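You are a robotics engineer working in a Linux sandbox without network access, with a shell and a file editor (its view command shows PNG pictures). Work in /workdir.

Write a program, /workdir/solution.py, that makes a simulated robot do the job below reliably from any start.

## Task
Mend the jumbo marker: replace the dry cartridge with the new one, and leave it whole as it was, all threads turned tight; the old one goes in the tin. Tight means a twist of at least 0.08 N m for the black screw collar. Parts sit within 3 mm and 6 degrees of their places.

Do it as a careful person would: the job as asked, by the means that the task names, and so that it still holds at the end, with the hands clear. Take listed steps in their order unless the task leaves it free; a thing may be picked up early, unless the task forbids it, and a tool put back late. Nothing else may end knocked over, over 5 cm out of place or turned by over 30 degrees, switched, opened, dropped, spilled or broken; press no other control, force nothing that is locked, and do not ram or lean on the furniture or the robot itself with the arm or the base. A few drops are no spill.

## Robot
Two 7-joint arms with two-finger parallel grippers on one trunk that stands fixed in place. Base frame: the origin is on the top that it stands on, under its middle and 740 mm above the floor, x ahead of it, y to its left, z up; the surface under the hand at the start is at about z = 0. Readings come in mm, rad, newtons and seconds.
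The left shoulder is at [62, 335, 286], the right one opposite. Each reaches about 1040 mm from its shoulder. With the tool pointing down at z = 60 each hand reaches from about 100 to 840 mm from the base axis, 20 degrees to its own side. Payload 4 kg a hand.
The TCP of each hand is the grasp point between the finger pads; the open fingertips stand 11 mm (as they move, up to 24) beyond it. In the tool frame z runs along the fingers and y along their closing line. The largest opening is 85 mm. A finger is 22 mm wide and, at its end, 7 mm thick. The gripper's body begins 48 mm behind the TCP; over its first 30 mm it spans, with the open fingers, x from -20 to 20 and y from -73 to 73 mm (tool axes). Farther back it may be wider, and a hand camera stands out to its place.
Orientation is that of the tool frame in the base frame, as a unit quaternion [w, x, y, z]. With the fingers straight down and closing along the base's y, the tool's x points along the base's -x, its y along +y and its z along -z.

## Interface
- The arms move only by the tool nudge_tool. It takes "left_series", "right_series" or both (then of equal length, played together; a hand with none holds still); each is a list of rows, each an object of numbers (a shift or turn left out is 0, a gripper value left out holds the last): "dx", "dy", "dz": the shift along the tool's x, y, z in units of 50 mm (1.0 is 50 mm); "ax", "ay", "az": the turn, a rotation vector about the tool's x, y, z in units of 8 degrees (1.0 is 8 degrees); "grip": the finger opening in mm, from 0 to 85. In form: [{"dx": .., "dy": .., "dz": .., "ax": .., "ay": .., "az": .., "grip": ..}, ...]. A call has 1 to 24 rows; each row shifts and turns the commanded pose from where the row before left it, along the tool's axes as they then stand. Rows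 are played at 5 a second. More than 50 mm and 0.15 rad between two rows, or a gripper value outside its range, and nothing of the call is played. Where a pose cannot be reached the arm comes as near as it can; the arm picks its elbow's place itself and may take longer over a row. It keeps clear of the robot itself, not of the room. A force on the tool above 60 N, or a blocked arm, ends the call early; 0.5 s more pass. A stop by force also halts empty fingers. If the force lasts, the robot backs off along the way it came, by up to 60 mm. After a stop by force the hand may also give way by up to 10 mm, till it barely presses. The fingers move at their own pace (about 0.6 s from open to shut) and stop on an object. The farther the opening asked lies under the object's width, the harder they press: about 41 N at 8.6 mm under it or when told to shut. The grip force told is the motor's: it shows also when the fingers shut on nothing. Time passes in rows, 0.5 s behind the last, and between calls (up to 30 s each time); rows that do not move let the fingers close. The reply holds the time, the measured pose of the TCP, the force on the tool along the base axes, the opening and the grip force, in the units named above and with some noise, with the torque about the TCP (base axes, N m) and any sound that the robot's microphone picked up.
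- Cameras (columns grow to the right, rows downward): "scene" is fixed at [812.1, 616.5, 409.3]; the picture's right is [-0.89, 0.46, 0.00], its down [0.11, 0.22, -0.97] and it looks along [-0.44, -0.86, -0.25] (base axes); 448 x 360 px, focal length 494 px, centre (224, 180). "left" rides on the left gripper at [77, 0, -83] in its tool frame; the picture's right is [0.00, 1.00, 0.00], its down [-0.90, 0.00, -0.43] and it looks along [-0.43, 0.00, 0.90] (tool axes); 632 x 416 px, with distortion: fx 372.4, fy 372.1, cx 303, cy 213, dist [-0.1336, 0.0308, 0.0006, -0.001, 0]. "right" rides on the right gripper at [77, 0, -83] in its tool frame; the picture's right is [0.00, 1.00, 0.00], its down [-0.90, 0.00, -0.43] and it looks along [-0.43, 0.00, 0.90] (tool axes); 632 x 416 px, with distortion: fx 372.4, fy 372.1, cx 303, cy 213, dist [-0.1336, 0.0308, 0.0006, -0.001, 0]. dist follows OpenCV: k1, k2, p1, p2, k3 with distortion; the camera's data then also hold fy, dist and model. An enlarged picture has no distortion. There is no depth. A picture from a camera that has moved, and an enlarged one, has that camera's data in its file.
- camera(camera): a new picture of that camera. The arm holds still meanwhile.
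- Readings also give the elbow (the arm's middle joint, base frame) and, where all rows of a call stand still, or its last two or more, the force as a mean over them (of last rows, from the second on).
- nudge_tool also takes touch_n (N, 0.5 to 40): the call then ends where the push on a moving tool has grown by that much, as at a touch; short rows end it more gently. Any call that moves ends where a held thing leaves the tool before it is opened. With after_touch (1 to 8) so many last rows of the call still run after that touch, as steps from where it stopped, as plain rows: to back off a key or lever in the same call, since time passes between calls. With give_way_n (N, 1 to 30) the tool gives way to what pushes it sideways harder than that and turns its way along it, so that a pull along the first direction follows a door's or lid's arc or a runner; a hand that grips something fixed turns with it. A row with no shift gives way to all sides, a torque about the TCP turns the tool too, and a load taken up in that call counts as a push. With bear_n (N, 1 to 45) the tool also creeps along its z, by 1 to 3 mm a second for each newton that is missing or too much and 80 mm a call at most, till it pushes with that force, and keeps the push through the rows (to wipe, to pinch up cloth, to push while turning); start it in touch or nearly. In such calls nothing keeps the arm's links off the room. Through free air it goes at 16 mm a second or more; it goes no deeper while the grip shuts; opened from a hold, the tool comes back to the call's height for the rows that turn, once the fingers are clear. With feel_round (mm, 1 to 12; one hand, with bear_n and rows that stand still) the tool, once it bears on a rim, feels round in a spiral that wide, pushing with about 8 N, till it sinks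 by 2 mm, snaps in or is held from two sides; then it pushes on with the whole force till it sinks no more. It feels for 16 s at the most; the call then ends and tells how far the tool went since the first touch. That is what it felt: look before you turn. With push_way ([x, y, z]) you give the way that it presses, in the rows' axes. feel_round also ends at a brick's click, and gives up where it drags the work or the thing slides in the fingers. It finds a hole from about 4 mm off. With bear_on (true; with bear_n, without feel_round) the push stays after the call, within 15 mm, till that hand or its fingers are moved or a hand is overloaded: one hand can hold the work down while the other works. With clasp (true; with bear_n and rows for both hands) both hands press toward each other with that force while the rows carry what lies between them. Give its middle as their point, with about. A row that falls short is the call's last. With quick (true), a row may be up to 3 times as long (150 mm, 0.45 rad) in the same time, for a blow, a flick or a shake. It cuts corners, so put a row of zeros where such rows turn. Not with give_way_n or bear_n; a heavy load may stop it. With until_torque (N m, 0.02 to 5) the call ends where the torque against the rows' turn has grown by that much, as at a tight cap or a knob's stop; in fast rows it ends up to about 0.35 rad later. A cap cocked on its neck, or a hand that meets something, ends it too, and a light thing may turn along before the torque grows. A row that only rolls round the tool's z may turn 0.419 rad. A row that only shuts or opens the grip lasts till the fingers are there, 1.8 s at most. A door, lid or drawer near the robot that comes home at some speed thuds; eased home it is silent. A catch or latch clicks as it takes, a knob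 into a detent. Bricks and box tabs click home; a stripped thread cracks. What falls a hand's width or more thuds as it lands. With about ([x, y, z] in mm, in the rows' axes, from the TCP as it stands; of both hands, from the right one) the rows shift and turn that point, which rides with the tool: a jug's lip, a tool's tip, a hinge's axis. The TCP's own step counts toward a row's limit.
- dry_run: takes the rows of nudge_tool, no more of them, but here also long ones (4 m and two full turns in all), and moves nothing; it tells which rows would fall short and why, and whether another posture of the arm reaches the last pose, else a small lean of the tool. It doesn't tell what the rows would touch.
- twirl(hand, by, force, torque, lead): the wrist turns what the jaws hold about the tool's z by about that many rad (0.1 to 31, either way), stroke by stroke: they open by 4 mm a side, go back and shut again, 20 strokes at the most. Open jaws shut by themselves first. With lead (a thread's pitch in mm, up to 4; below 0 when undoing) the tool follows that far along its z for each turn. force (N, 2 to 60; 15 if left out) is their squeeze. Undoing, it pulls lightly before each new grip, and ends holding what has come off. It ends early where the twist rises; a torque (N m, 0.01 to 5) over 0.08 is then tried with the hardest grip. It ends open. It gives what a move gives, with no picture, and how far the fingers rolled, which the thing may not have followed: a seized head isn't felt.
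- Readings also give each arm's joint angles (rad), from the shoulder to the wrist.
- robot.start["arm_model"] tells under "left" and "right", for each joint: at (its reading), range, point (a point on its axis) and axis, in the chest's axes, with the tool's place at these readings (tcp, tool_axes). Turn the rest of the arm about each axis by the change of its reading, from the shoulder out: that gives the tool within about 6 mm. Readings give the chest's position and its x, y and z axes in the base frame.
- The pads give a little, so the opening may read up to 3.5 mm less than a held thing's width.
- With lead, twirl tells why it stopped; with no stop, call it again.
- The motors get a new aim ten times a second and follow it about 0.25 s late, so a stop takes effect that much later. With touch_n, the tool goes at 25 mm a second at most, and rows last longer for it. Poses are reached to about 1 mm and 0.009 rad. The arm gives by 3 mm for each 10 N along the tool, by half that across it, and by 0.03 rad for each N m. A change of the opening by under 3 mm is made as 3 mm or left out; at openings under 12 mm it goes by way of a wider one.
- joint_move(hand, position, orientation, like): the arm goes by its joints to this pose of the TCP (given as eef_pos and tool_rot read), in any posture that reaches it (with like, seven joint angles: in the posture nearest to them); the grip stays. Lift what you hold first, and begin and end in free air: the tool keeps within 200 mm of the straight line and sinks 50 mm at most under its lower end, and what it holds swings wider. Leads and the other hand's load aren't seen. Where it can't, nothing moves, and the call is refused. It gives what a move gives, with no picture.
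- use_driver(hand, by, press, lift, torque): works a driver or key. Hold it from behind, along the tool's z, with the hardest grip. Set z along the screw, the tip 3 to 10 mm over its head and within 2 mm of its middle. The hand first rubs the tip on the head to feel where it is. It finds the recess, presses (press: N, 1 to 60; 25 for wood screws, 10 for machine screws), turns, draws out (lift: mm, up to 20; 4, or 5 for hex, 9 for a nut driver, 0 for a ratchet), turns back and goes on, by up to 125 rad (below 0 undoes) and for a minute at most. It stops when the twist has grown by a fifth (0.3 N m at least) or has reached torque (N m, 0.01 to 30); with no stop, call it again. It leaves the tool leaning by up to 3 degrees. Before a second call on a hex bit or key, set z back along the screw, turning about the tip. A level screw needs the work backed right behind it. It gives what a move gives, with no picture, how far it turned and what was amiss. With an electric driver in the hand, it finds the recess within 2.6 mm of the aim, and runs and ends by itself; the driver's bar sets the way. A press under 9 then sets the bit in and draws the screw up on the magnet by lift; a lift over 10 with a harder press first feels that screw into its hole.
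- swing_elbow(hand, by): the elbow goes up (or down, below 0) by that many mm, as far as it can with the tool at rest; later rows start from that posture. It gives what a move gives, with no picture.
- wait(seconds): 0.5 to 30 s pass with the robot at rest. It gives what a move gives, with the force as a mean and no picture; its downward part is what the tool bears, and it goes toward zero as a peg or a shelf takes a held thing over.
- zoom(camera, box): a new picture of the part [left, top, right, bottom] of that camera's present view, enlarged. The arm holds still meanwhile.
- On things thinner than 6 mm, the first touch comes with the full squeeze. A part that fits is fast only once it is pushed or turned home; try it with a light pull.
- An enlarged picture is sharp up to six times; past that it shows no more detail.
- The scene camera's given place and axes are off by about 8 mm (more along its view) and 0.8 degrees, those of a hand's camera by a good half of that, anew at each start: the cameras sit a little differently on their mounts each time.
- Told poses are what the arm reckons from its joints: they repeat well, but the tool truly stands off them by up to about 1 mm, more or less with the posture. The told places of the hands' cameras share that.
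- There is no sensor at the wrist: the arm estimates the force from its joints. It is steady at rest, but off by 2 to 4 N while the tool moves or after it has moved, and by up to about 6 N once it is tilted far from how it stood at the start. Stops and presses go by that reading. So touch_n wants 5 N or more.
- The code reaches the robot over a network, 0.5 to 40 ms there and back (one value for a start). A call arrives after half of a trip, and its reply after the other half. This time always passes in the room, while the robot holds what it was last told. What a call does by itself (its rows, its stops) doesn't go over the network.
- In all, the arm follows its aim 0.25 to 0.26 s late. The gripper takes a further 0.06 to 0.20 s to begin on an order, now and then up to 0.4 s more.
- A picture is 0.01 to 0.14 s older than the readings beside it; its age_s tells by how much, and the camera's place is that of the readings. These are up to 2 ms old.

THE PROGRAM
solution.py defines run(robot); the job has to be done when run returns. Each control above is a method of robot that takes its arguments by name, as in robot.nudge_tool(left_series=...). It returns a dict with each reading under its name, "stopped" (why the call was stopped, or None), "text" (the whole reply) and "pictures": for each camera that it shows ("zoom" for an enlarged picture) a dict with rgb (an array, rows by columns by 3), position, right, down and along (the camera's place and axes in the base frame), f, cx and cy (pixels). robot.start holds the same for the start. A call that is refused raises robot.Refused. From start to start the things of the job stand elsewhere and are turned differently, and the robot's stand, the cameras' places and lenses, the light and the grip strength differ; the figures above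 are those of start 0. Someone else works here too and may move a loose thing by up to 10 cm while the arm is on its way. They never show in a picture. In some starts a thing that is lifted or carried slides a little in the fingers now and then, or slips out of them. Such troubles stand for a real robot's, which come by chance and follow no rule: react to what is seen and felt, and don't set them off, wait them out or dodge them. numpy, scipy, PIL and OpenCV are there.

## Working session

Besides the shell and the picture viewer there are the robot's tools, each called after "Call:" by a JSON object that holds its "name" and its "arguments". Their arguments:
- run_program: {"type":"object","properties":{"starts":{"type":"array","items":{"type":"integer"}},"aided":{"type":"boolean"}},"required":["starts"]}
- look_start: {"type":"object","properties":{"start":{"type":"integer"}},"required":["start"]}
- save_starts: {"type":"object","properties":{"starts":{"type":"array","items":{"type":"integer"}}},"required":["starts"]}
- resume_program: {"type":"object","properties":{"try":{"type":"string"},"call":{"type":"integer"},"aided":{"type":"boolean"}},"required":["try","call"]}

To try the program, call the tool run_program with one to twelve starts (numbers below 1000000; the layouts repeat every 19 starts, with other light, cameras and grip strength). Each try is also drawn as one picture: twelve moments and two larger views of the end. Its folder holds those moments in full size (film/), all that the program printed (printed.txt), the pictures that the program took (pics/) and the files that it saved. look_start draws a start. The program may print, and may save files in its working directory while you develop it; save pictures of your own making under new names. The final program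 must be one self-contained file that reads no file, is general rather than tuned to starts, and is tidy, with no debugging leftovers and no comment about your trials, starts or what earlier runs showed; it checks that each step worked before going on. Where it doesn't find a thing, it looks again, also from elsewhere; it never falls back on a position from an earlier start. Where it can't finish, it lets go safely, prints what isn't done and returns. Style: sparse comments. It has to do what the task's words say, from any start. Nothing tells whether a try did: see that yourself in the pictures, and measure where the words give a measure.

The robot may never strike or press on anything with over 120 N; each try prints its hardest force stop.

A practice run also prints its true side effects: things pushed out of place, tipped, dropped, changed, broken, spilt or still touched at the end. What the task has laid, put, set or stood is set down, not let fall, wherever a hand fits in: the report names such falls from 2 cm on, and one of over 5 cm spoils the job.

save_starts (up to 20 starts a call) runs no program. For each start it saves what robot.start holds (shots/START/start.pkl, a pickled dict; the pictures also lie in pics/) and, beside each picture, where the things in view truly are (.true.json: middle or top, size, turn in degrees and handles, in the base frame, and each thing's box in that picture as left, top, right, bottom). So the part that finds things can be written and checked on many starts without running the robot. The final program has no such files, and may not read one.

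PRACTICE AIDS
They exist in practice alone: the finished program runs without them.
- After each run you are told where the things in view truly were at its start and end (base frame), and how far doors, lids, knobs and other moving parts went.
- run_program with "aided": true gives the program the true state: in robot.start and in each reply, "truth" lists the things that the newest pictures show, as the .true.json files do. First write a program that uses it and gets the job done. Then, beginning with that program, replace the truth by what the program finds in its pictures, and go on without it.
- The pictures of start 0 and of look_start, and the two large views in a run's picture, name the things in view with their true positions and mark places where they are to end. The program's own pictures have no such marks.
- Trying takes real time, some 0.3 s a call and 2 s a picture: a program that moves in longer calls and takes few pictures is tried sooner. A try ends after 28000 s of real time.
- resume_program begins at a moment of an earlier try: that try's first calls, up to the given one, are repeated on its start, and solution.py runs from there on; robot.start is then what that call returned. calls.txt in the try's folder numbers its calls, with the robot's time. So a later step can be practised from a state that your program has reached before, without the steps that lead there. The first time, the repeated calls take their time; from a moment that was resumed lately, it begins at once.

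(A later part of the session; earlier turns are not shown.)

```bash
cd /workdir && cat mk.sh && wc -l src/*.py && cat src/a_head.py src/c_motion.py
```

```text
#!/bin/bash
cd /workdir; cat src/*.py | grep -v '# dev$' > final.py; cat src/*.py dev/wrap.py "$@" > solution.py; python3 -m py_compile solution.py final.py && wc -l final.py
  132 src/a_head.py
  201 src/b_vision.py
  203 src/c_motion.py
  339 src/d_job.py
  393 src/e_job.py
 1268 total
"""Replaces the dry cartridge of a jumbo marker.

The right hand steadies the barrel in its block while the left takes the marker apart and
builds it up again; the right lays the dry cartridge in the tin. Lengths in mm, angles in degrees.
"""
from collections import namedtuple
from contextlib import suppress
from dataclasses import dataclass
from itertools import islice

import cv2
import numpy as np
from scipy.spatial.transform import Rotation

UP = np.array([0.0, 0.0, 1.0])


class Trouble(Exception):
    """The job cannot go on."""


class Lost(Exception):
    """A part is not where it should be; the arguments are the part and where it last was."""


# ---------------------------------------------------------------- geometry

Pose = namedtuple('Pose', 'middle axis')


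def heading(az):
    return np.array([np.cos(np.radians(az)), np.sin(np.radians(az)), 0.0])


def azimuth(v):
    return np.degrees(np.arctan2(v[1], v[0]))


def wrap(angle):
    return (angle + 180) % 360 - 180


def at(p, z):
    return np.array([p[0], p[1], z], float)


def unit(v):
    return v / np.linalg.norm(v)


def turned(degrees):
    return Rotation.from_rotvec(np.radians(degrees)).as_matrix()


def frame(az, lean=0.0):
    """Tool axes with the fingers down and the camera behind them; lean tips them toward az."""
    u, s, c = heading(az), np.sin(np.radians(lean)), np.cos(np.radians(lean))
    x, z = -u * c - UP * s, u * s - UP * c
    return np.column_stack([x, np.cross(z, x), z])


def placed(points, x, y, yaw=0.0):
    return np.asarray(points, float) @ np.array([heading(yaw), heading(yaw + 90), UP]) + [x, y, 0]


def posed(points, pose):
    side = unit(np.cross(pose.axis, np.eye(3)[np.abs(pose.axis).argmin()]))
    return points @ np.array([side, np.cross(pose.axis, side), pose.axis]) + pose.middle


def lattice(*ticks):
    return np.stack(np.meshgrid(*ticks), -1).reshape(-1, 3).astype(float)


def lathe(*profile, n=48):
    a = np.arange(n) * 2 * np.pi / n
    return np.vstack([np.c_[r * np.cos(a), r * np.sin(a), np.full(n, z)] for r, z in profile])


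def slab(a, b, low, high, r=2.2):
    corners = lattice((r - a, a - r), (r - b, b - r), (low + r, high - r))
    ways = np.array([unit(w) for w in lattice(*[(-1, 0, 1)] * 3) if w.any()])
    return (corners[:, None] + r * ways).reshape(-1, 3)


# ---------------------------------------------------------------- the things

# A convex shape, the colour that sets it off, and the own z above which its outline shows.
# A flat one shows only from the side on which its points run anticlockwise.
Solid = namedtuple('Solid', 'points colour low', defaults=(-np.inf,))


@dataclass(eq=False)
class Part:
    name: str
    solids: list
    kind: str
    length: float
    radius: float
    seat: float     # height of its middle in the whole marker
    rest: int       # how far above the seat it stops when only laid on
    rim: float      # height at which it meets the rest of the marker
    grasp: float    # height of the TCP above its middle
    push: float = 6.0
    shut: float = 0.0

    def points(self, pose):
        return posed(np.vstack([solid.points for solid in self.solids]), pose)


def cartridge(name, kind):
    solids = [Solid(lathe((9, -56), (10, -54), (10, 55.5), (9.5, 56)), kind), Solid(lathe((4.5, 56)), 'dark')]
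    return Part(name, solids, kind, length=112, radius=10, seat=74, rest=36, rim=113, grasp=48, push=32)


CAP = Part('cap', [Solid(lathe((15.2, -18), (15.2, 16), (13.2, 18)), 'blue'), Solid(lathe((13, -18))[::-1], 'dark')],
           'blue', length=36, radius=15.2, seat=150, rest=3, rim=147, grasp=10)
COLLAR = Part('collar', [Solid(lathe((16.3, -20.5), (16.3, 9.5), (15.3, 10.5)), 'dark'),
                         Solid(lathe((12, 10.5), (12, 19.5), (11, 20.5)), 'dark'), Solid(lathe((6.7, 20.5)), 'dark')],
              'dark', length=41, radius=16.3, seat=121.5, rest=6, rim=147, grasp=5.5)
NIB = Part('nib', [Solid(lathe((6, -8), (6, 10), (5, 14), (3.2, 17.3), (1.5, 18)), 'felt'),
                   Solid(lathe((4, -18), (4, -8)), 'felt')],
           'blue', length=36, radius=6, seat=138, rest=0, rim=130, grasp=19, shut=10)
DRY, NEW = cartridge('dry cartridge', 'light'), cartridge('new cartridge', 'blue')

# Heights, and spots in the board's frame, whose origin is under the marker.
MAT, TIN_FLOOR, STAND_TOP, TIN_RIM, BLOCK_TOP = 9.0, 13.0, 28.8, 37.0, 43.0
SPARE_SPOT, STAND_SPOT, NIB_SPOT, TIN_SPOT = (-6, 170, 69), (20, 170, 0), (46, 170, 0), (30, -210, 0)
TIN_HALF = 80, 55
BLOCK = Solid(slab(35.1, 35.1, MAT, BLOCK_TOP), 'wood', 20)
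STAND = Solid(slab(50.1, 22.2, MAT, STAND_TOP) + STAND_SPOT, 'wood', 15)
NIB_HOLE = Solid(lathe((5, STAND_TOP)) + NIB_SPOT, 'dark')


# ---------------------------------------------------------------- motion

Grasp = namedtuple('Grasp', 'place az lean opening')

# Behind the fingers, in tool axes: wrist, the box under it, camera.
WRIST = [((-38, 38), (-45, 45), (-240, -78)), ((-54, -31), (-17, 17), (-123, -85)), ((35, 98), (-25, 25), (-170, -87))]


def fingertip(width):
    return 24 - 13 * (width / 85) ** 2


def fingers(width):
    """The fingers and their linkage as boxes in tool axes."""
    return [((-x, x), (side * width / 2, side * (width / 2 + y)), z) for side in (-1, 1)
            for x, y, z in ((11, 8, (-20, fingertip(width))), (15, 20, (-32, -12)), (20, 34, (-78, -28)))]


def hand_points(width):
    return np.vstack([lattice(*[np.linspace(a, b, int(abs(b - a) / 7) + 2) for a, b in box]) for box in fingers(width) + WRIST])


def finger_depth(width, lean):
    """How far the fingers reach below the TCP."""
    return fingertip(width) * np.cos(np.radians(lean)) + 11 * abs(np.sin(np.radians(lean)))


class Link:
    """The robot, its newest readings and what it has heard. Any call may find that a hand has lost its part."""

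    def __init__(self, robot):
        self.robot, self.state, self.heard = robot, robot.start, ''
        self.arms = Arm(self, 'left'), Arm(self, 'right')

    def call(self, tool, **arguments):
        reply = getattr(self.robot, tool)(**arguments)
        self.state = {**self.state, **reply}
        self.heard += ''.join(line for line in reply['text'].splitlines() if line.startswith('heard'))
        for arm in self.arms:
            if arm.part and (not arm.grips or f'({arm.hand} hand): the held thing left' in reply['text']):
                part, arm.part = arm.part, None
                for each in self.arms:
                    each.sync()
                raise Lost(part, arm.position)
        return reply


class Arm:
    """One hand and its camera. Its orientation is kept as the az and lean of frame()."""

    def __init__(self, link, hand):
        self.link, self.hand = link, hand
        self.shoulder = link.state['arm_model'][hand]['point'][1]
        self.mount = np.zeros(6)
        self.part = self.in_hand = None
        self.sync(0.0)

    def read(self, name):
        return np.array(self.link.state[f'{self.hand}_{name}'], float)

    @property
    def position(self):
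        return self.read('eef_pos')

    @property
    def axes(self):
        return Rotation.from_quat(np.roll(self.read('tool_rot'), -1)).as_matrix()

    @property
    def width(self):
        return float(self.read('width'))

    @property
    def roll(self):
        """How far az lies under the middle of the wrist's range."""
        return np.degrees(self.read('joint angles')[-1]) * (1 if self.hand == 'left' else -1)

    @property
    def twisted(self):
        """Whether the shoulder or the wrist has flipped over, which leaves their joints little range."""
        joints = self.read('joint angles')
        return abs(joints[0]) > 2 or abs(joints[4]) > 1.6 or joints[5] < 0

    @property
    def grips(self):
        return self.width > 5 and self.read('grasp_force') > 6

    @property
    def load(self):
        """The pose of the held part."""
        return Pose(self.position + self.axes @ self.in_hand.middle, self.axes @ self.in_hand.axis)

    def hold(self, part, pose):
        self.part = part
        self.in_hand = Pose((pose.middle - self.position) @ self.axes, pose.axis @ self.axes)

    def sync(self, near=None):
        """Takes the measured pose as the commanded one; the last joint tells the whole turns of az."""
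        self.goal, self.aim = self.position, self.axes
        near = self.unrolled - self.roll if near is None else near
        self.az = near + wrap(azimuth(self.aim[:, 1]) - 90 - near)
        self.lean = np.degrees(np.arctan2(self.aim[:, 2] @ heading(self.az), -self.aim[2, 2]))
        self.unrolled = self.az + self.roll

    def in_range(self, *headings):
        """The same headings within the wrist's range, those near its middle first."""
        middle = self.az + self.roll
        return [middle + turn for turn in sorted(wrap(np.array(headings) - middle), key=abs)]

    def cover(self, view):
        """Hides this hand's fingers in a view."""
        for box in fingers(self.width):
            view.hide(self.position + lattice(*box) @ self.axes.T)
        return view

    def look(self):
        return View(self.link.call('camera', camera=self.hand)['pictures'][self.hand], self.mount)

    def close_up(self, point):
        whole = self.look()
        half = np.array(whole.open.shape[::-1]) // 5
        middle = np.clip(whole.project(point).astype(int), half, 4 * half)
        reply = self.link.call('zoom', camera=self.hand, box=np.r_[middle - half, middle + half].tolist())
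        return self.cover(View(reply['pictures']['zoom'], self.mount))

    def play(self, rows, **options):
        """Plays rows, and tells whether a stop ended them."""
        return bool(self.link.call('nudge_tool', **{f'{self.hand}_series': rows}, **options)['stopped'])

    def grip(self, opening):
        self.part = None
        self.play([{'grip': float(opening)}])

    def rows(self, by, az, lean, count):
        """Rows for a straight move."""
        start, change = np.array([self.az, self.lean]), np.array([az - self.az, lean - self.lean])
        shares = np.linspace(0, 1, count + 1)
        aims = [self.aim] + [frame(*start + share * change) for share in shares[1:]]
        steps = np.diff(np.round(np.outer(shares, by), 1), axis=0)
        twists = [np.degrees(Rotation.from_matrix(a.T @ b).as_rotvec()) for a, b in zip(aims, aims[1:])]
        return [dict(zip(('dx', 'dy', 'dz', 'ax', 'ay', 'az'), np.r_[step @ aim / 50, twist / 8].tolist()))
                for step, aim, twist in zip(steps, aims, twists)]

    def reaches(self, place, az, lean, outward=0.2):
        """Whether the pose is in reach; fingers that lean far must point outward, or the elbow would come down."""
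        if abs(lean) > 25 and np.sign(lean) * heading(az) @ unit(at(place - self.shoulder, 0)) < outward:
            return False
        rows = self.rows(place - self.goal, az, lean, 16)
        return 'short' not in self.link.robot.dry_run(**{f'{self.hand}_series': rows})['text']

    def shift(self, by, az=None, lean=None, step=40.0, grip=None, **options):
        """Moves the commanded pose in a straight line. Tells whether a stop ended the move."""
        az, lean = self.az if az is None else az, self.lean if lean is None else lean
        turn = np.hypot(az - self.az, lean - self.lean)
        rows = self.rows(by, az, lean, int(np.ceil(max(1, np.linalg.norm(by) / step, turn / 8))))
        if grip is not None:
            rows[0]['grip'] = float(grip)
        if not any(self.play(rows[first:first + 24], **options) for first in range(0, len(rows), 24)):
            self.goal, self.aim, self.az, self.lean = self.goal + np.round(by, 1), frame(az, lean), az, lean
            return False
        if 'touch_n' in options and not turn:
            self.goal = self.goal + by * ((self.position - self.goal) @ by) / (by @ by)
        else:
            self.sync()
        return True

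    def go(self, place, az=None, lean=None, within=2.0, short=3.0, **options):
        """Goes through free air to a pose, and trims what error is left; it may end short by so much."""
        az, lean = self.az if az is None else az, self.lean if lean is None else lean
        stopped = self.shift(place - self.goal, az, lean, **options)
        for _ in range(0 if stopped else 3):
            error = place - self.position
            if np.abs(error).max() > 3 or np.degrees(Rotation.from_matrix(self.aim.T @ self.axes).magnitude()) > 1.5:
                self.sync()
                self.shift(error, az, lean, step=15)
            elif np.abs(error * [1, 1, 0.5]).max() > within:
                self.shift(error / 2)
        missed = np.linalg.norm(place - self.position)
        if missed > 3:
            self.sync()
        if missed > short:
            raise Trouble(f'the {self.hand} hand did not get to {np.round(place).tolist()}')

    def rise(self, height, **options):
        if self.position[2] < height - 2:
            self.shift(UP * (height - self.goal[2]), **options)

    def lower(self, height, force=6.0, step=3.0):
        """Feels its way straight down. Tells whether it touched something."""
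        way = height - self.goal[2]
        return self.shift(UP * way, step=max(step, abs(way) / 23.9), touch_n=force)

    def swing(self, place, az, lean, like):
        """Goes to a pose by the joints, in the posture nearest to like; where no way is found, as it can."""
        turn = np.roll(Rotation.from_matrix(frame(az, lean)).as_quat(), 1)
        for attempt in range(8):
            with suppress(self.link.robot.Refused):
                self.link.call('joint_move', hand=self.hand, position=place.tolist(), orientation=turn.tolist(), like=like)
                return self.sync(az)
            if attempt == 3:
                self.go(place, az, lean)
```

```bash
cd /workdir && cat src/d_job.py
```

```text
# ---------------------------------------------------------------- the work place

Box = namedtuple('Box', 'place yaw half top')

FRONT, TOWARD = 15.0, heading(105)
HOLD_AZ, HOLD_LEAN, HOLD_HEIGHT = -75.0, -80.0, 80.0
HOLD_POSTURE = [-0.2, 0.7, 0.0, 1.8, 1.6, -1.0, 0.0]
WORK_POSTURE = [0.0, 0.3, 0.0, 1.5, 0.0, 1.4, 0.0]
REST_POSTURE = [-0.2, 0.2, -0.7, 1.4, 0.1, 1.6, 2.4]
LEFT_REST, RIGHT_REST = np.array([380.0, 400.0, 330.0]), np.array([400.0, -370.0, 330.0])
TRAVEL, OUTLOOK, OVERVIEW = 210.0, 270.0, 330.0
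PARKING = (70, 80, 0), (125, 140, 0), (40, 245, 0), (120, 230, 0)
TURNING = (-60, 90, 0), (115, 60, 0), (135, 220, 0), (-50, 240, 0)
WAITING = 60, 200, 0
OUTLOOKS = (30, 0, 0), (30, 200, 0), (30, -200, 0), (170, 100, 0), (170, -100, 0), (-80, 100, 0), (-80, -100, 0)
TRIES = 12


def beside(box, points):
    """How far the points lie outside the box, seen from above."""
    out = np.abs(placed(points - at(box.place, 0), 0, 0, -box.yaw)[..., :2]) - box.half
    return np.linalg.norm(np.maximum(out, 0), axis=-1) + np.minimum(out.max(-1), 0)


def proven(hits, shown):
    return (hits / np.maximum(shown, 20)).min() > 0.4


class Bench:
    """Where things are, and how the hands get about among them."""

    def __init__(self, robot):
        self.link = Link(robot)
        self.left, self.right = self.link.arms
        self.origin = self.yaw = self.post = self.axis = self.nib_hole = self.tin = None
        self.loose = {}
        self.steady = False

    def on_board(self, spot):
        return placed(spot, *self.origin[:2], self.yaw)

    def surfaces(self):
        fixed = ((30, 0, 0), (155, 320), MAT), (STAND_SPOT, (50, 22), STAND_TOP), ((0, 0, 0), (35, 35), BLOCK_TOP)
        return [Box(self.on_board(spot), self.yaw, half, top) for spot, half, top in fixed] + [self.tin]

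    def level(self, place):
        return max([box.top for box in self.surfaces() if beside(box, place) < 0], default=0.0)

    def before_leaflet(self, place):
        return (place - self.origin) @ heading(self.yaw) > -135

    def right_hand(self):
        """The room that the right hand takes up while it holds the barrel."""
        return [Box(self.post - back * TOWARD, FRONT, half, top) for back, half, top in ((25, (52, 45), 105), (220, (48, 160), 215))]

    def obstacles(self, but):
        leaflet = [Box(self.on_board((x, 0, 0)), self.yaw, (half, 330), top) for x, half, top in ((-175, 30, 80), (-280, 75, 270))]
        walls = [Box(placed(side * way * (*TIN_HALF, 0), *self.tin.place[:2], self.tin.yaw), self.tin.yaw, (1 - way[:2]) * TIN_HALF + 3, TIN_RIM)
                 for side in (-1, 1) for way in np.eye(3)[:2]]
        parts = [Box(pose.middle, azimuth(pose.axis), (max(part.radius, np.hypot(*pose.axis[:2]) * part.length / 2), part.radius),
                     part.points(pose)[:, 2].max()) for part, pose in self.loose.items() if part is not but]
        marker = Box(self.post, 0, (15, 15), 170)
        return self.surfaces() + leaflet + walls + parts + [marker] + (self.right_hand() if self.steady else [])

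    def room(self, grasp, part, pose=None, held=None):
        """How far the hand stays from other things when it takes a part in this pose, or sets down the one held."""
        points = np.vstack([hand_points(grasp.opening)] + ([part.points(held)] if held else []))
        points = grasp.place + points @ frame(grasp.az, grasp.lean).T
        support = self.level(pose.middle if pose else points[points[:, 2].argmin()])
        return min([8] + [np.maximum(beside(box, points), points[:, 2] - box.top).min()
                          for box in self.obstacles(part) if box.top > support + 3])

    def plan(self, arm, part, grasps):
        """The first grasp in reach with room to spare, or else the roomiest; None if none will do."""
        rooms = np.array([self.room(grasp, part, self.loose.get(part), arm.part and arm.in_hand) for grasp in grasps])
        return next((grasps[k] for k in np.argsort(-rooms, kind='stable') if rooms[k] > 1 and arm.reaches(*grasps[k][:3])), None)

    def travel(self, arm, place, az=None, lean=None, height=TRAVEL, **options):
        """Goes to above a place, high enough for a held part to pass over everything."""
        height = max(height, 245) if arm.part in (DRY, NEW) else height
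        az, lean = arm.az if az is None else az, arm.lean if lean is None else lean
        arm.rise(height)
        if arm is self.left and (arm.twisted or not arm.reaches(at(place, height), az, lean, outward=-1)):
            arm.rise(420)
            arm.swing(arm.goal, 150, 0, WORK_POSTURE)
            az, = arm.in_range(az)
        arm.go(at(place, height), az, lean, short=80, **options)

    # ------------------------------------------------------------ finding things

    def find_board(self):
        views = [View(picture) for picture in self.link.state['pictures'].values()]
        for place in (450, 100, 400), (350, 250, 400), (550, 0, 400), None:
            score, self.origin, self.yaw = max(map(spot_board, views), key=lambda guess: guess[0])
            if score > 0.25:
                return
            if place is None:
                raise Trouble('the marker is not to be seen')
            self.left.go(np.array(place, float), 0, 0)
            views = [self.left.look()]

    def survey(self):
        """Measures the board, what stands on it, and the errors of both hand cameras."""
        left, right = self.left, self.right
        self.find_board()
        self.travel(right, self.on_board(TIN_SPOT), 0, 0, OVERVIEW)
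        self.find_tin(self.on_board(TIN_SPOT))
        solids = [Solid(CAP.solids[0].points + UP * CAP.seat, 'blue', 134), Solid(NEW.solids[0].points + SPARE_SPOT, 'blue', 45),
                  BLOCK, STAND, NIB_HOLE]
        spread = np.r_[8, 8, 8, 1, 1, 1, 60, 60, 20, [0.6] * 6]

        def arrange(v):
            cap, spare, stand = (at(v[k:], 0) for k in (9, 11, 13))
            return [placed(solid.points + play, *v[6:9]) for solid, play in zip(solids, (cap, spare, 0, stand, stand))]

        for attempt in range(3):
            self.travel(left, self.on_board((30 * attempt, 70, 0)), 30 * attempt, 0, OVERVIEW)
            views = [left.look()]
            score, origin, yaw = spot_board(views[0])
            if score < 0.2:
                continue
            values, *_ = fit(views, solids, arrange, np.r_[np.zeros(6), origin[:2], yaw, np.zeros(6)], spread / 2, 20, mount=True)
            for spot, turn in ((0, 60, 250), 60), ((0, 110, 230), 120), ((0, 130, 215), 180), ((0, 20, 215), 180), ((0, 0, 215), 0):
                self.origin, self.yaw = at(values[6:], 0), values[8]
                left.go(self.on_board(spot), FRONT + turn)
                views.append(left.look())
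                values, hits, shown = fit(views, solids, arrange, values, spread, 14, mount=True)
            print('survey', values, hits / shown)  # dev
            if not proven(hits[:3], shown[:3]):
                continue
            left.mount[:], self.origin, self.yaw = values[:6], at(values[6:], 0), values[8]
            self.post = self.axis = self.on_board(at(values[9:], 0))
            self.loose[NEW] = Pose(self.on_board(at(values[11:], 0) + SPARE_SPOT), UP)
            self.nib_hole = self.on_board(at(values[13:], 0) + NIB_SPOT)
            views, scene, right.mount[:] = [], arrange(values)[:4], 0
            for _ in self.approach():
                views.append(right.look())
                right.mount[:], hits, shown = fit(views, solids[:4], lambda v: scene, right.mount, spread[:6],
                                                  20 if len(views) == 1 else 9, mount=True)
            print('right', right.mount, hits / shown)  # dev
            if proven(hits[:3], shown[:3]):
                return self.clasp()
            self.withdraw_right()
        raise Trouble('the marker could not be measured')

    def follow_board(self):
        """Takes account of how far the board has slid, with all that is on it."""
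        left, solids = self.left, [BLOCK, STAND]
        self.travel(left, self.on_board((30, 120, 0)), FRONT, 0, OUTLOOK)
        view = left.cover(left.look())
        values, *found = fit([view], solids, lambda v: [placed(solid.points, *v) for solid in solids],
                             (*self.origin[:2], self.yaw), (10, 10, 3), 14)
        print('board', values - (*self.origin[:2], self.yaw), found[0] / found[1])  # dev

        def moved(point):
            return placed(point - self.origin, *values[:2], values[2] - self.yaw)

        if proven(*found) and max(np.linalg.norm(moved(point) - point) for point in (self.post, self.nib_hole)) > 2:
            self.post, self.axis, self.nib_hole = map(moved, (self.post, self.axis, self.nib_hole))
            self.tin = self.tin._replace(place=moved(self.tin.place))
            self.loose = {part: pose._replace(middle=moved(pose.middle)) for part, pose in self.loose.items()}
            self.origin, self.yaw = at(values, 0), values[2]

    def screened(self, arm, but=None):
        """A new view in which the fingers, the marker and the other parts are hidden."""
        view = arm.cover(arm.look())
        view.hide(self.origin + lathe((18, BLOCK_TOP), (18, 170)))
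        for part, pose in {**self.loose, **({arm.part: arm.load} if arm.part else {})}.items():
            if part is not but:
                view.hide(part.points(pose))
        view.learn_mat(self.on_board(lattice(range(-110, 171, 10), range(-300, 301, 10), MAT)))
        return view

    def find_tin(self, near):
        for spot in None, (0, 0, 0), (80, 0, 0), (0, -80, 0), (-80, 60, 0):
            if spot:
                self.travel(self.right, self.on_board(np.add(TIN_SPOT, spot)), height=OVERVIEW)
            score, place, yaw = spot_oblong(self.screened(self.right), 'grey', TIN_HALF, TIN_RIM - 1, near, 160)
            print('tin', score, place, yaw)  # dev
            if score > 0.38:
                self.tin = Box(place, yaw, TIN_HALF, TIN_FLOOR)
                return
        raise Trouble('the tin is not to be seen')

    def look_in_tin(self):
        """The pose of the dry cartridge, if it lies in the tin."""
        right, (place, yaw, *_) = self.right, self.tin
        self.travel(right, place, *right.in_range(yaw + 180), 0, grip=85)
        guesses = [Pose(placed((along, across, TIN_FLOOR + DRY.radius), *place[:2], yaw), heading(yaw + turn))
                   for along, across, turn in lattice((-12, 12), range(-36, 37, 12), range(-40, 41, 20))]
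        pose, match = locate([right.cover(right.look())], DRY, guesses, (8, 8, 0.5, 1, 1, 12), 9)
        print('in tin', pose, match)  # dev
        return pose if match > 0.62 else None

    def search(self, arm, part, near):
        """The pose of a part that got away; the other hand keeps out of the way."""
        self.withdraw_right()
        if arm is self.right:
            self.travel(self.left, LEFT_REST, lean=0, height=LEFT_REST[2])
            pose = self.look_in_tin()
            if pose:
                return pose
        headings = arm.in_range(0) + arm.in_range(180)
        for spot, az in [(near, az) for az in headings] + [(self.on_board(spot), az) for az in headings for spot in OUTLOOKS]:
            arm.rise(TRAVEL)
            if not arm.reaches(at(spot, OUTLOOK), az, 0):
                continue
            self.travel(arm, spot, az, 0, OUTLOOK, grip=85)
            view = self.screened(arm, part)
            for _ in range(4):
                score, place, yaw = spot_oblong(view, part.kind, (part.length / 2, part.radius), MAT + part.radius, spot, 220)
                print('spotted', part.name, score, place, yaw)  # dev
                if score < 0.43:
                    break
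                pose = self.before_leaflet(place) and self.examine(arm, part, view.place, place, yaw)
                if pose:
                    return pose
                view.hide(place + lathe((part.length / 2 + 8, 0)))
        raise Trouble(f'the {part.name} is lost')

    def examine(self, arm, part, eye, place, yaw):
        """The pose of what was spotted from eye, if it is the part."""
        def on_ray(height):
            for level in BLOCK_TOP, STAND_TOP, TIN_FLOOR, MAT, 0:
                middle = eye + (place - eye) * (eye[2] - level - height) / (eye[2] - place[2])
                if self.level(middle) >= level:
                    return middle

        def close_ups(point, *headings):
            for az in arm.in_range(*headings):
                stands = [at(point, TRAVEL) - back * heading(az) for back in (110, 60, 0)]
                stand = self.plan(arm, None, [Grasp(stand, az, 0, 85) for stand in filter(self.before_leaflet, stands)])
                if stand:
                    self.travel(arm, *stand[:3])
                    yield arm.close_up(point)

        lying, standing = on_ray(part.radius), on_ray(part.length / 2)
        views = list(islice(close_ups(lying, 0, 90, 180, 270), 2))
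        guesses = [Pose(lying, heading(yaw + turn)) for turn in range(0, 360, 45)] + [Pose(standing, UP), Pose(standing, -UP)]
        pose, match = locate(views, part, guesses, (10, 10, 4, 4, 4, 20), 14) if views else (None, 0)
        print('examined', pose, match)  # dev
        if match < 0.45 or np.hypot(*(pose.middle - self.post)[:2]) < 15 or part.points(pose)[:, 2].min() < min(self.level(pose.middle), MAT) - 5:
            return None
        views += close_ups(pose.middle, azimuth(pose.axis), azimuth(pose.axis) + 180)
        senses = [Pose(pose.middle, side * pose.axis) for side in (1, -1)]
        votes = np.mean([[likeness(view, part, sense) for view in views] for sense in senses], axis=1)
        best = votes.sum(1).argmax()
        pose, match = locate(views, part, [senses[best]], (3, 3, 3, 3, 3, 5))
        print('votes', votes.ravel(), pose, match)  # dev
        return pose if votes[best, 0] > 0.52 else None

    def sight(self, part):
        """The pose of a part on the marker."""
        left, right = self.left, self.right
        self.hold_barrel()
        guesses = [Pose(at(self.axis, height), UP) for height in np.arange(part.seat, part.rim + part.length / 2 + 1, 5)]
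        for az in FRONT, FRONT + 60:
            self.travel(left, self.axis, az, 0, grip=50)
            views = [left.cover(left.look()), left.cover(right.cover(right.look()))]
            pose, match = locate(views, part, guesses, (1, 1, 3, 0.3, 0.3, 0.3), floor=0 if part in (CAP, COLLAR) else part.rim + 1)
            print('sight', part.name, pose.middle - at(self.post, part.seat), match)  # dev
            if match > 0.36:
                if pose.middle[2] < part.seat + 3:
                    self.axis = at(pose.middle, 0)
                return pose
        raise Lost(part, self.axis)

    def inspect(self, from_side=False):
        """Measures how the part sits in the left hand; the right camera sees it only just above the marker."""
        left, right = self.left, self.right
        views = [left.look()] + ([left.cover(right.cover(right.look()))] if from_side else [])
        middle, axis = left.load
        guesses = [Pose(middle - slide * axis, axis) for slide in (0, 5, -5, 10, 15)]
        play = 1.5 if from_side else 0.3
        pose, match = locate(views, left.part, guesses, (play, play, 4, 1.5, 1.5, 1.5))
        print('inspect', left.part.name, pose.middle - middle, np.degrees(pose.axis[:2]), match)  # dev
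        if match > 0.42:
            left.hold(left.part, pose)

    # ------------------------------------------------------------ the right hand on the barrel

    def raise_right(self):
        """Brings the right hand, held level, to high up beside the barrel."""
        self.travel(self.left, self.on_board(WAITING), lean=0, height=OUTLOOK)
        self.release_barrel()
        self.right.rise(300)
        self.right.swing(at(self.post, 300) - 150 * TOWARD, HOLD_AZ, HOLD_LEAN, HOLD_POSTURE)

    def approach(self):
        """Brings the right hand up to the barrel, pausing at each stage."""
        self.raise_right()
        yield
        for back, height in (130, 130), (60, 92):
            self.right.go(at(self.post, height) - back * TOWARD, HOLD_AZ, HOLD_LEAN, grip=50)
            yield

    def clasp(self):
        right = self.right
        right.go(at(self.post, HOLD_HEIGHT) - 8 * frame(HOLD_AZ, HOLD_LEAN)[:, 2], step=15, within=0.4)
        right.grip(0)
        self.steady = True
        if abs(right.width - 29) > 4:
            raise Trouble('the barrel is not between the right fingers')

    def hold_barrel(self):
        if not self.steady:
            self.follow_board()
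            list(self.approach())
            self.clasp()

    def reseat_barrel(self):
        """Sets the barrel back in its block, should a pull have brought it up. Tells whether it was free of the left hand."""
        left, right = self.left, self.right
        pulled, held = left.position[2], right.goal[2]
        right.lower(held - 20, 8)
        free, sunk = left.position[2] > pulled - 1.8, held - right.position[2]
        print('reseat', left.position[2] - pulled, sunk)  # dev
        if free and sunk < 3:
            right.shift(UP * (held - right.goal[2]))
            return True
        right.grip(50)
        if not free:
            left.lower(left.goal[2] - 70, 8)
            left.grip(50)
        self.clasp()
        return free

    def release_barrel(self):
        if self.steady:
            self.steady = False
            self.right.grip(50)
            self.right.shift(12 * UP - 70 * TOWARD, step=25)

    def withdraw_right(self):
        if np.linalg.norm(self.right.position - RIGHT_REST) > 10:
            self.raise_right()
            self.right.swing(RIGHT_REST, -25, 0, REST_POSTURE)
```

```bash
cd /workdir && cat src/e_job.py
```

```text
# ---------------------------------------------------------------- the job

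def opening_for(part):
    return 2 * part.radius + 16


def upright_lean(arm):
    """The lean at which the held part stands upright."""
    lean = np.degrees(np.arctan2(-arm.in_hand.axis[0], -arm.in_hand.axis[2]))
    return next((near for near in (0, arm.lean) if abs(lean - near) < 2), lean)


def around(arm):
    """Headings all round, the nearest first."""
    return sorted(arm.in_range(*range(15, 375, 30))[:-1], key=lambda az: abs(az - arm.az))


class Job(Bench):
    """Its steps tell whether they are done, and can be taken up again from wherever they ended."""

    def persist(self, step, part):
        for _ in range(TRIES):
            try:
                if step(part):
                    return
            except Lost as lost:
                print('lost', lost.args[0].name, lost.args[1])  # dev
                self.recover(*lost.args)
        raise Trouble(f'the {part.name} would not go where it should')

    def recover(self, part, near):
        self.left.grip(np.clip(self.left.width, opening_for(part), 85))
        if not self.loose.pop(part, None) and self.over_marker(near):
            with suppress(Lost):
                self.sight(part)
                return
        self.loose[part] = self.search(self.right if part is DRY else self.left, part, near)

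    def over_marker(self, place):
        return np.hypot(*(place - self.post)[:2]) < 30

    def in_the_way(self, part):
        """Whether a loose part takes room that the right hand needs."""
        return min(beside(box, part.points(self.loose[part])).min() for box in self.right_hand()) < 15

    # ------------------------------------------------------------ picking up

    def take(self, arm, part, pose, grasp):
        self.travel(arm, *grasp[:3], grip=grasp.opening)
        arm.go(at(grasp.place, min(part.points(pose)[:, 2].max() + 32, TRAVEL)), within=1)
        if arm.lower(grasp.place[2], 8, step=5) and arm.position[2] > grasp.place[2] + 3:
            raise Lost(part, pose.middle)
        arm.go(grasp.place, within=0.8)
        arm.grip(part.shut)
        if not arm.grips or min(abs(arm.width - size) for size in (2 * part.radius, part.length)) > 4:
            arm.grip(grasp.opening)
            raise Lost(part, pose.middle)
        closing = arm.axes[:, 1]
        across = pose.axis @ closing
        axis = unit(pose.axis - across * closing) if abs(across) < 0.7 else np.sign(across) * closing
        arm.hold(part, Pose(pose.middle - (pose.middle - arm.position) @ closing * closing, axis))
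        self.loose.pop(part, None)

    def grasps(self, arm, part, pose, slanted=False):
        """Ways to take a loose part; slanted, such that a lying one can be stood up by a quarter turn of the wrist."""
        openings = opening_for(part), 2 * part.radius + 7
        if abs(pose.axis[2]) > 0.7:
            return [Grasp(pose.middle + UP * part.grasp, az, lean, opening)
                    for lean in (0, -20, -35) for opening in openings for az in around(arm)]
        az, spare = azimuth(pose.axis), part.length / 2 - 12
        if slanted:
            ways = [(min(part.grasp, part.length / 2 - 3.5), *arm.in_range(az), -45, opening) for opening in openings]
        else:
            ways = [(share * spare, way, lean, opening) for lean in (0, -20, 20, -35, 35) for share in (0, 0.4, -0.4, 0.7, -0.7, 1, -1)
                    for opening in openings for way in arm.in_range(az, az + 180)]
            ways += [(0, way, lean, part.length + 10) for lean in (0, -30) for way in arm.in_range(az + 90, az - 90) if part.length < 70]
        grasps = []
        for along, az, lean, opening in ways:
            place = pose.middle + along * pose.axis
            floor = max(self.level(pose.middle), place[2] - part.radius - 2)
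            grasps.append(Grasp(at(place, floor + 1.5 + finger_depth(2 * part.radius, lean)), az, lean, opening))
        return grasps

    def refind(self, arm, part):
        """Checks that a loose part is still where it was."""
        last = self.loose[part]
        self.travel(arm, last.middle, lean=0, grip=85)
        floor = self.level(last.middle) + 1 if last.axis[2] > 0.7 else -np.inf
        pose, match = locate([arm.cover(arm.look())], part, [last], (6, 6, 0.3, 0.5, 0.5, 10), 9, floor)
        print('refind', part.name, pose.middle - last.middle, match)  # dev
        if match < 0.4:
            raise Lost(part, last.middle)
        self.loose[part] = pose
        return pose

    def pick(self, arm, part, upright=False):
        """Picks up a loose part, if need be so that it can be held upright. Tells whether there was room for that."""
        pose = self.refind(arm, part)
        if upright and pose.axis[2] < -0.7:
            return False
        grasp = self.plan(arm, part, self.grasps(arm, part, pose, upright))
        if not grasp and self.steady:
            self.withdraw_right()
            return self.pick(arm, part, upright)
        if not grasp:
            return False
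        self.take(arm, part, pose, grasp)
        arm.shift(UP * 25, step=6)
        return True

    def move_aside(self, part):
        """Lays a loose part on a free spot, or else the neighbour that hems it in; then it has to be found anew."""
        left, points = self.left, part.points(self.loose[part])
        gaps = {other: np.hypot(*(points - pose.middle).T[:2]).min() for other, pose in self.loose.items() if other is not DRY}
        for other in sorted(gaps, key=lambda other: other is not part and gaps[other]):
            if gaps[other] < 60 and self.pick(left, other) and self.lay_aside(left):
                raise Lost(other, self.loose[other].middle)
        raise Trouble(f'the {part.name} lies where it cannot be taken')

    def draw(self, part):
        """Takes a part off the marker with the left hand. Tells whether it came."""
        left = self.left
        for _ in range(4):
            pose = self.sight(part)
            if part is COLLAR:
                return self.unscrew(pose) and self.reseat_barrel()
            shortfall = max(0, DRY.rim + 25 - pose.middle[2] - part.grasp)
            self.take(left, part, pose, Grasp(pose.middle + UP * (part.grasp + shortfall), FRONT, 0, opening_for(part)))
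            # A cartridge that sits low is first pulled up by its end, and then taken afresh.
            way = 35 if shortfall > 5 else part.rim + 30 + part.length / 2 - pose.middle[2]
            if left.shift(UP * way, step=4) or shortfall > 5:
                left.grip(opening_for(part))
            if self.reseat_barrel() and left.part:
                return True
        return False

    def unscrew(self, pose):
        left = self.left
        place = pose.middle + UP * COLLAR.grasp
        self.travel(left, place, -15)
        for stroke in range(8):
            left.go(place, -15, step=20, within=0.5 if stroke == 0 else 2)
            left.grip(0)
            if not left.grips:
                break
            left.shift(UP * 1.7, 285)
            place = at(place, min(place[2] + 1.7, COLLAR.seat + COLLAR.grasp + 7))
            if stroke >= 3:
                left.hold(COLLAR, Pose(left.position - UP * COLLAR.grasp, UP))
                if not left.shift(UP * 20, step=3, touch_n=8):
                    left.shift(UP * 35, step=10)
                    return True
            left.grip(45)
        left.grip(50)
        return False

    # ------------------------------------------------------------ putting down

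    def resting(self, arm, spot, az, lean):
        """The grasp in which the held part, or else the fingers, rest on the spot."""
        axes = frame(az, lean)
        depth = max(-(arm.part.points(arm.in_hand) @ axes[2]).min(), finger_depth(arm.width, lean))
        return Grasp(at(spot - axes @ arm.in_hand.middle, self.level(spot) + depth), az, lean, arm.width + 14)

    def lay(self, arm, grasp):
        """Lets go of the held part once it rests as planned. Tells whether it did."""
        part = arm.part
        self.travel(arm, *grasp[:3])
        arm.go(grasp.place + UP * 32)
        if not arm.lower(grasp.place[2] - 12) or arm.position[2] > grasp.place[2] + 11:
            arm.rise(TRAVEL)
            return False
        self.loose[part] = arm.load
        arm.grip(grasp.opening)
        arm.shift(UP * 25, step=8)
        return True

    def lay_aside(self, arm):
        """Puts the held part on a free spot: standing if it is upright in the hand, else lying such that it can be stood up."""
        part, held, standing = arm.part, arm.in_hand, upright_lean(arm)
        if abs(held.axis[1]) > 0.7:
            lean = 0
        elif abs(standing) < 40:
            lean = standing
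        else:
            lean = -60 if abs(standing) > 140 else np.clip(wrap(2 * standing - 180) / 2, -45, 45)

        def handy(spot, grasp):
            axis = frame(grasp.az, lean) @ held.axis
            pose = Pose(at(spot, MAT + part.radius), heading(azimuth(axis)))
            again = self.grasps(arm, part, pose, slanted=True)[0]
            return (self.room(grasp, part, held=held) > 5 and (axis[2] > 0.7 or self.room(again, part, pose) > 5
                    and arm.reaches(*again[:3], outward=0.45)) and arm.reaches(*grasp[:3]))

        spots = sorted(map(self.on_board, TURNING), key=lambda spot: -min([200] + [np.linalg.norm(pose.middle - spot) for pose in self.loose.values()]))
        ways = [(spot, self.resting(arm, spot, az, lean)) for spot in spots for az in around(arm)]
        grasp = next((grasp for spot, grasp in ways if handy(spot, grasp)), None) or self.plan(arm, part, [grasp for _, grasp in ways])
        return bool(grasp) and self.lay(arm, grasp)

    def insert(self, goal, rim, az):
        """Lowers the held part upright past rim, and lets go when its middle is at goal. Tells whether it got there."""
        left, part = self.left, self.left.part

        def aim(height, offset):
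            lean, foot = upright_lean(left), left.in_hand.middle - left.in_hand.axis * part.length / 2
            return at(goal + offset, height) - frame(az, lean) @ foot, az, lean

        self.travel(left, *aim(0, 0))
        az = left.az
        self.inspect()
        for offset in [0] + [heading(way) for way in (0, 180, 90, 270)]:
            place, _, lean = aim(rim + 5, offset)
            left.go(at(place, np.clip(left.goal[2], place[2], place[2] + 12)), az, lean, within=1)
            if left.lower(place[2], step=4) and left.position[2] > place[2] + 2:
                left.shift(UP * 5)
                self.inspect()
                continue
            if self.over_marker(goal) or part is NIB:
                self.inspect(from_side=self.over_marker(goal))
                left.go(*aim(rim + 5, offset), within=0.4)
            left.lower(aim(goal[2] - part.length / 2 - 8, offset)[0][2], part.push, step=2)
            if left.load.middle[2] > goal[2] + 3.5:
                self.inspect()
            if left.load.middle[2] < goal[2] + 3.5:
                left.grip(opening_for(part))
                left.shift(UP * 25, step=8)
                return True
            left.shift(UP * max(2, place[2] + 5 - left.goal[2]), step=5)
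        return False

    def park(self, part):
        """Stands the held part on the mat, or the nib in its hole."""
        left = self.left
        spots = [self.nib_hole] if part is NIB else [self.on_board(spot) for spot in PARKING]
        for spot in spots:
            grasp = self.plan(left, part, [self.resting(left, spot, az, upright_lean(left)) for az in around(left)])
            level = self.level(spot)
            goal = at(spot, level + part.length / 2 - (10 if part is NIB else 0))
            if grasp and self.insert(goal, level, grasp.az):
                self.loose[part] = Pose(goal, UP)
                return True
        return self.lay_aside(left)

    # ------------------------------------------------------------ seating

    def press(self, part):
        """Presses a part home with the shut fingertips. Tells whether it is home."""
        left = self.left
        home = part.seat + part.length / 2 + fingertip(0)
        for force in (8, 12) if part is NIB else (30, 40, 40):
            pose = self.sight(part)
            lift = pose.middle[2] - part.seat
            if lift < 1.5 and (part is not CAP or 'snap' in self.link.heard):
                return True
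            left.rise(home + lift + 8)
            left.grip(0)
            left.go(at(pose.middle, home + lift + 8), within=0.8)
            left.lower(home - 18, force, step=1.5)
            left.shift(UP * 15, step=5)
        return self.sight(part).middle[2] < part.seat + 1.5

    def screw(self):
        """Turns the collar down and tight. Tells whether it is."""
        left = self.left
        pose = self.sight(COLLAR)
        strokes = int(np.clip((pose.middle[2] - COLLAR.seat - 0.8) / 1.6, 0, 3))
        self.travel(left, pose.middle, 285)
        left.go(pose.middle + UP * COLLAR.grasp, step=20, within=0.5)
        for stroke in range(strokes):
            left.shift(UP * 0, 285)
            left.grip(0)
            stopped = left.shift(-UP * (2.4 if stroke == 0 else 1.6), -5, until_torque=0.5)
            left.grip(45)
            if stopped:
                break
        left.shift(UP * 0, 200)
        tight = False
        for _ in range(6):
            reply = self.link.call('twirl', hand='left', by=8.0, force=15, torque=0.2, lead=2)
            left.sync()
            tight = reply['fingers rolled'] < 0.2 and 'torque asked' in reply['text']
            if tight:
                break
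        left.grip(50)
        return self.sight(COLLAR).middle[2] < COLLAR.seat + 1.2 and tight

    # ------------------------------------------------------------ the steps

    def remove(self, part):
        if part not in self.loose:
            return bool(self.left.part or self.draw(part)) and self.park(part)
        if part is not NIB and self.in_the_way(part):
            self.move_aside(part)
        return True

    def hand_over(self):
        left, right = self.left, self.right
        self.travel(left, self.axis, FRONT)
        self.inspect()
        self.release_barrel()
        place = at(left.load.middle, left.position[2] - DRY.grasp)
        right.go(place - 70 * TOWARD, lean=-90)
        self.inspect()
        right.go(place - 6 * TOWARD, step=15, within=1)
        right.grip(0)
        if not right.grips:
            raise Trouble('the right hand missed the dry cartridge')
        pose = left.load
        left.grip(45)
        right.hold(DRY, pose)
        left.shift(UP * 60)

    def discard(self, part):
        right = self.right
        if part in self.loose:
            if not self.pick(right, part):
                if beside(self.tin, part.points(self.loose[part])).max() < 2:
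                    return True
                raise Trouble(f'the {part.name} lies where it cannot be taken')
        elif not right.part:
            if not self.draw(part):
                return False
            self.hand_over()
        right.rise(TRAVEL)
        right.go(at(self.tin.place, 220), lean=0)
        for _ in range(3):
            before = self.tin.place
            self.find_tin(before)
            shift = np.linalg.norm(self.tin.place - before)
            if right.position[2] < 135 and shift < 10:
                break
            right.go(at(self.tin.place, 130 if shift < 40 else right.goal[2]))
        lean = np.clip(wrap(2 * upright_lean(right) - 180) / 2, -45, 45)
        ways = right.in_range(*(self.tin.yaw + turn + askew for turn in (0, 180) for askew in (0, -20, 20)))
        grasp = self.plan(right, part, [self.resting(right, self.tin.place, az, lean) for az in sorted(ways, key=lambda az: abs(az - right.az))])
        if not grasp or not self.lay(right, grasp):
            return False
        right.rise(TRAVEL, grip=85)
        self.find_tin(self.tin.place)
        pose = self.loose[part] = self.look_in_tin() or self.loose[part]
        if beside(self.tin, part.points(pose)).max() > 2:
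            raise Lost(part, pose.middle)
        return True

    def install(self, part):
        left = self.left
        if part in self.loose:
            if self.loose[part].axis[2] > 0.7 and not self.in_the_way(part):
                self.hold_barrel()
            if not self.pick(left, part, upright=True):
                self.move_aside(part)
        self.hold_barrel()
        self.link.heard = ''
        if left.part and not self.insert(at(self.axis, part.seat + part.rest), part.rim, FRONT + 180 * (upright_lean(left) < -10)):
            if self.lay_aside(left):
                raise Lost(part, self.loose[part].middle)
            return False
        if self.screw() if part is COLLAR else self.press(part):
            return True
        self.draw(part)
        return False

    def let_go(self):
        """Sets down what is held and takes both hands away."""
        for arm in self.link.arms:
            with suppress(Trouble, Lost, self.link.robot.Refused):
                if arm.part and not self.lay_aside(arm):
                    for _ in range(4):
                        if arm.lower(arm.goal[2] - 70):
                            break
            if arm is self.left or not self.steady:
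                arm.grip(min(85, arm.width + 16))
                arm.rise(OUTLOOK)
        if self.steady:
            self.release_barrel()
            self.right.shift(20 * UP - 30 * TOWARD)


def run(robot):
    job = Job(robot)
    steps = [(f'take off the {part.name}', job.remove, part) for part in (CAP, COLLAR, NIB)]
    steps += [('lay the dry cartridge in the tin', job.discard, DRY)]
    steps += [(f'fit the {part.name}', job.install, part) for part in (NEW, NIB, COLLAR, CAP)]
    try:
        job.survey()
        while steps:
            job.persist(*steps[0][1:])
            steps.pop(0)
    except (Trouble, robot.Refused) as trouble:
        print(f'Stopped: {trouble}. Not done: {", ".join(step[0] for step in steps)}.')
    job.let_go()
```

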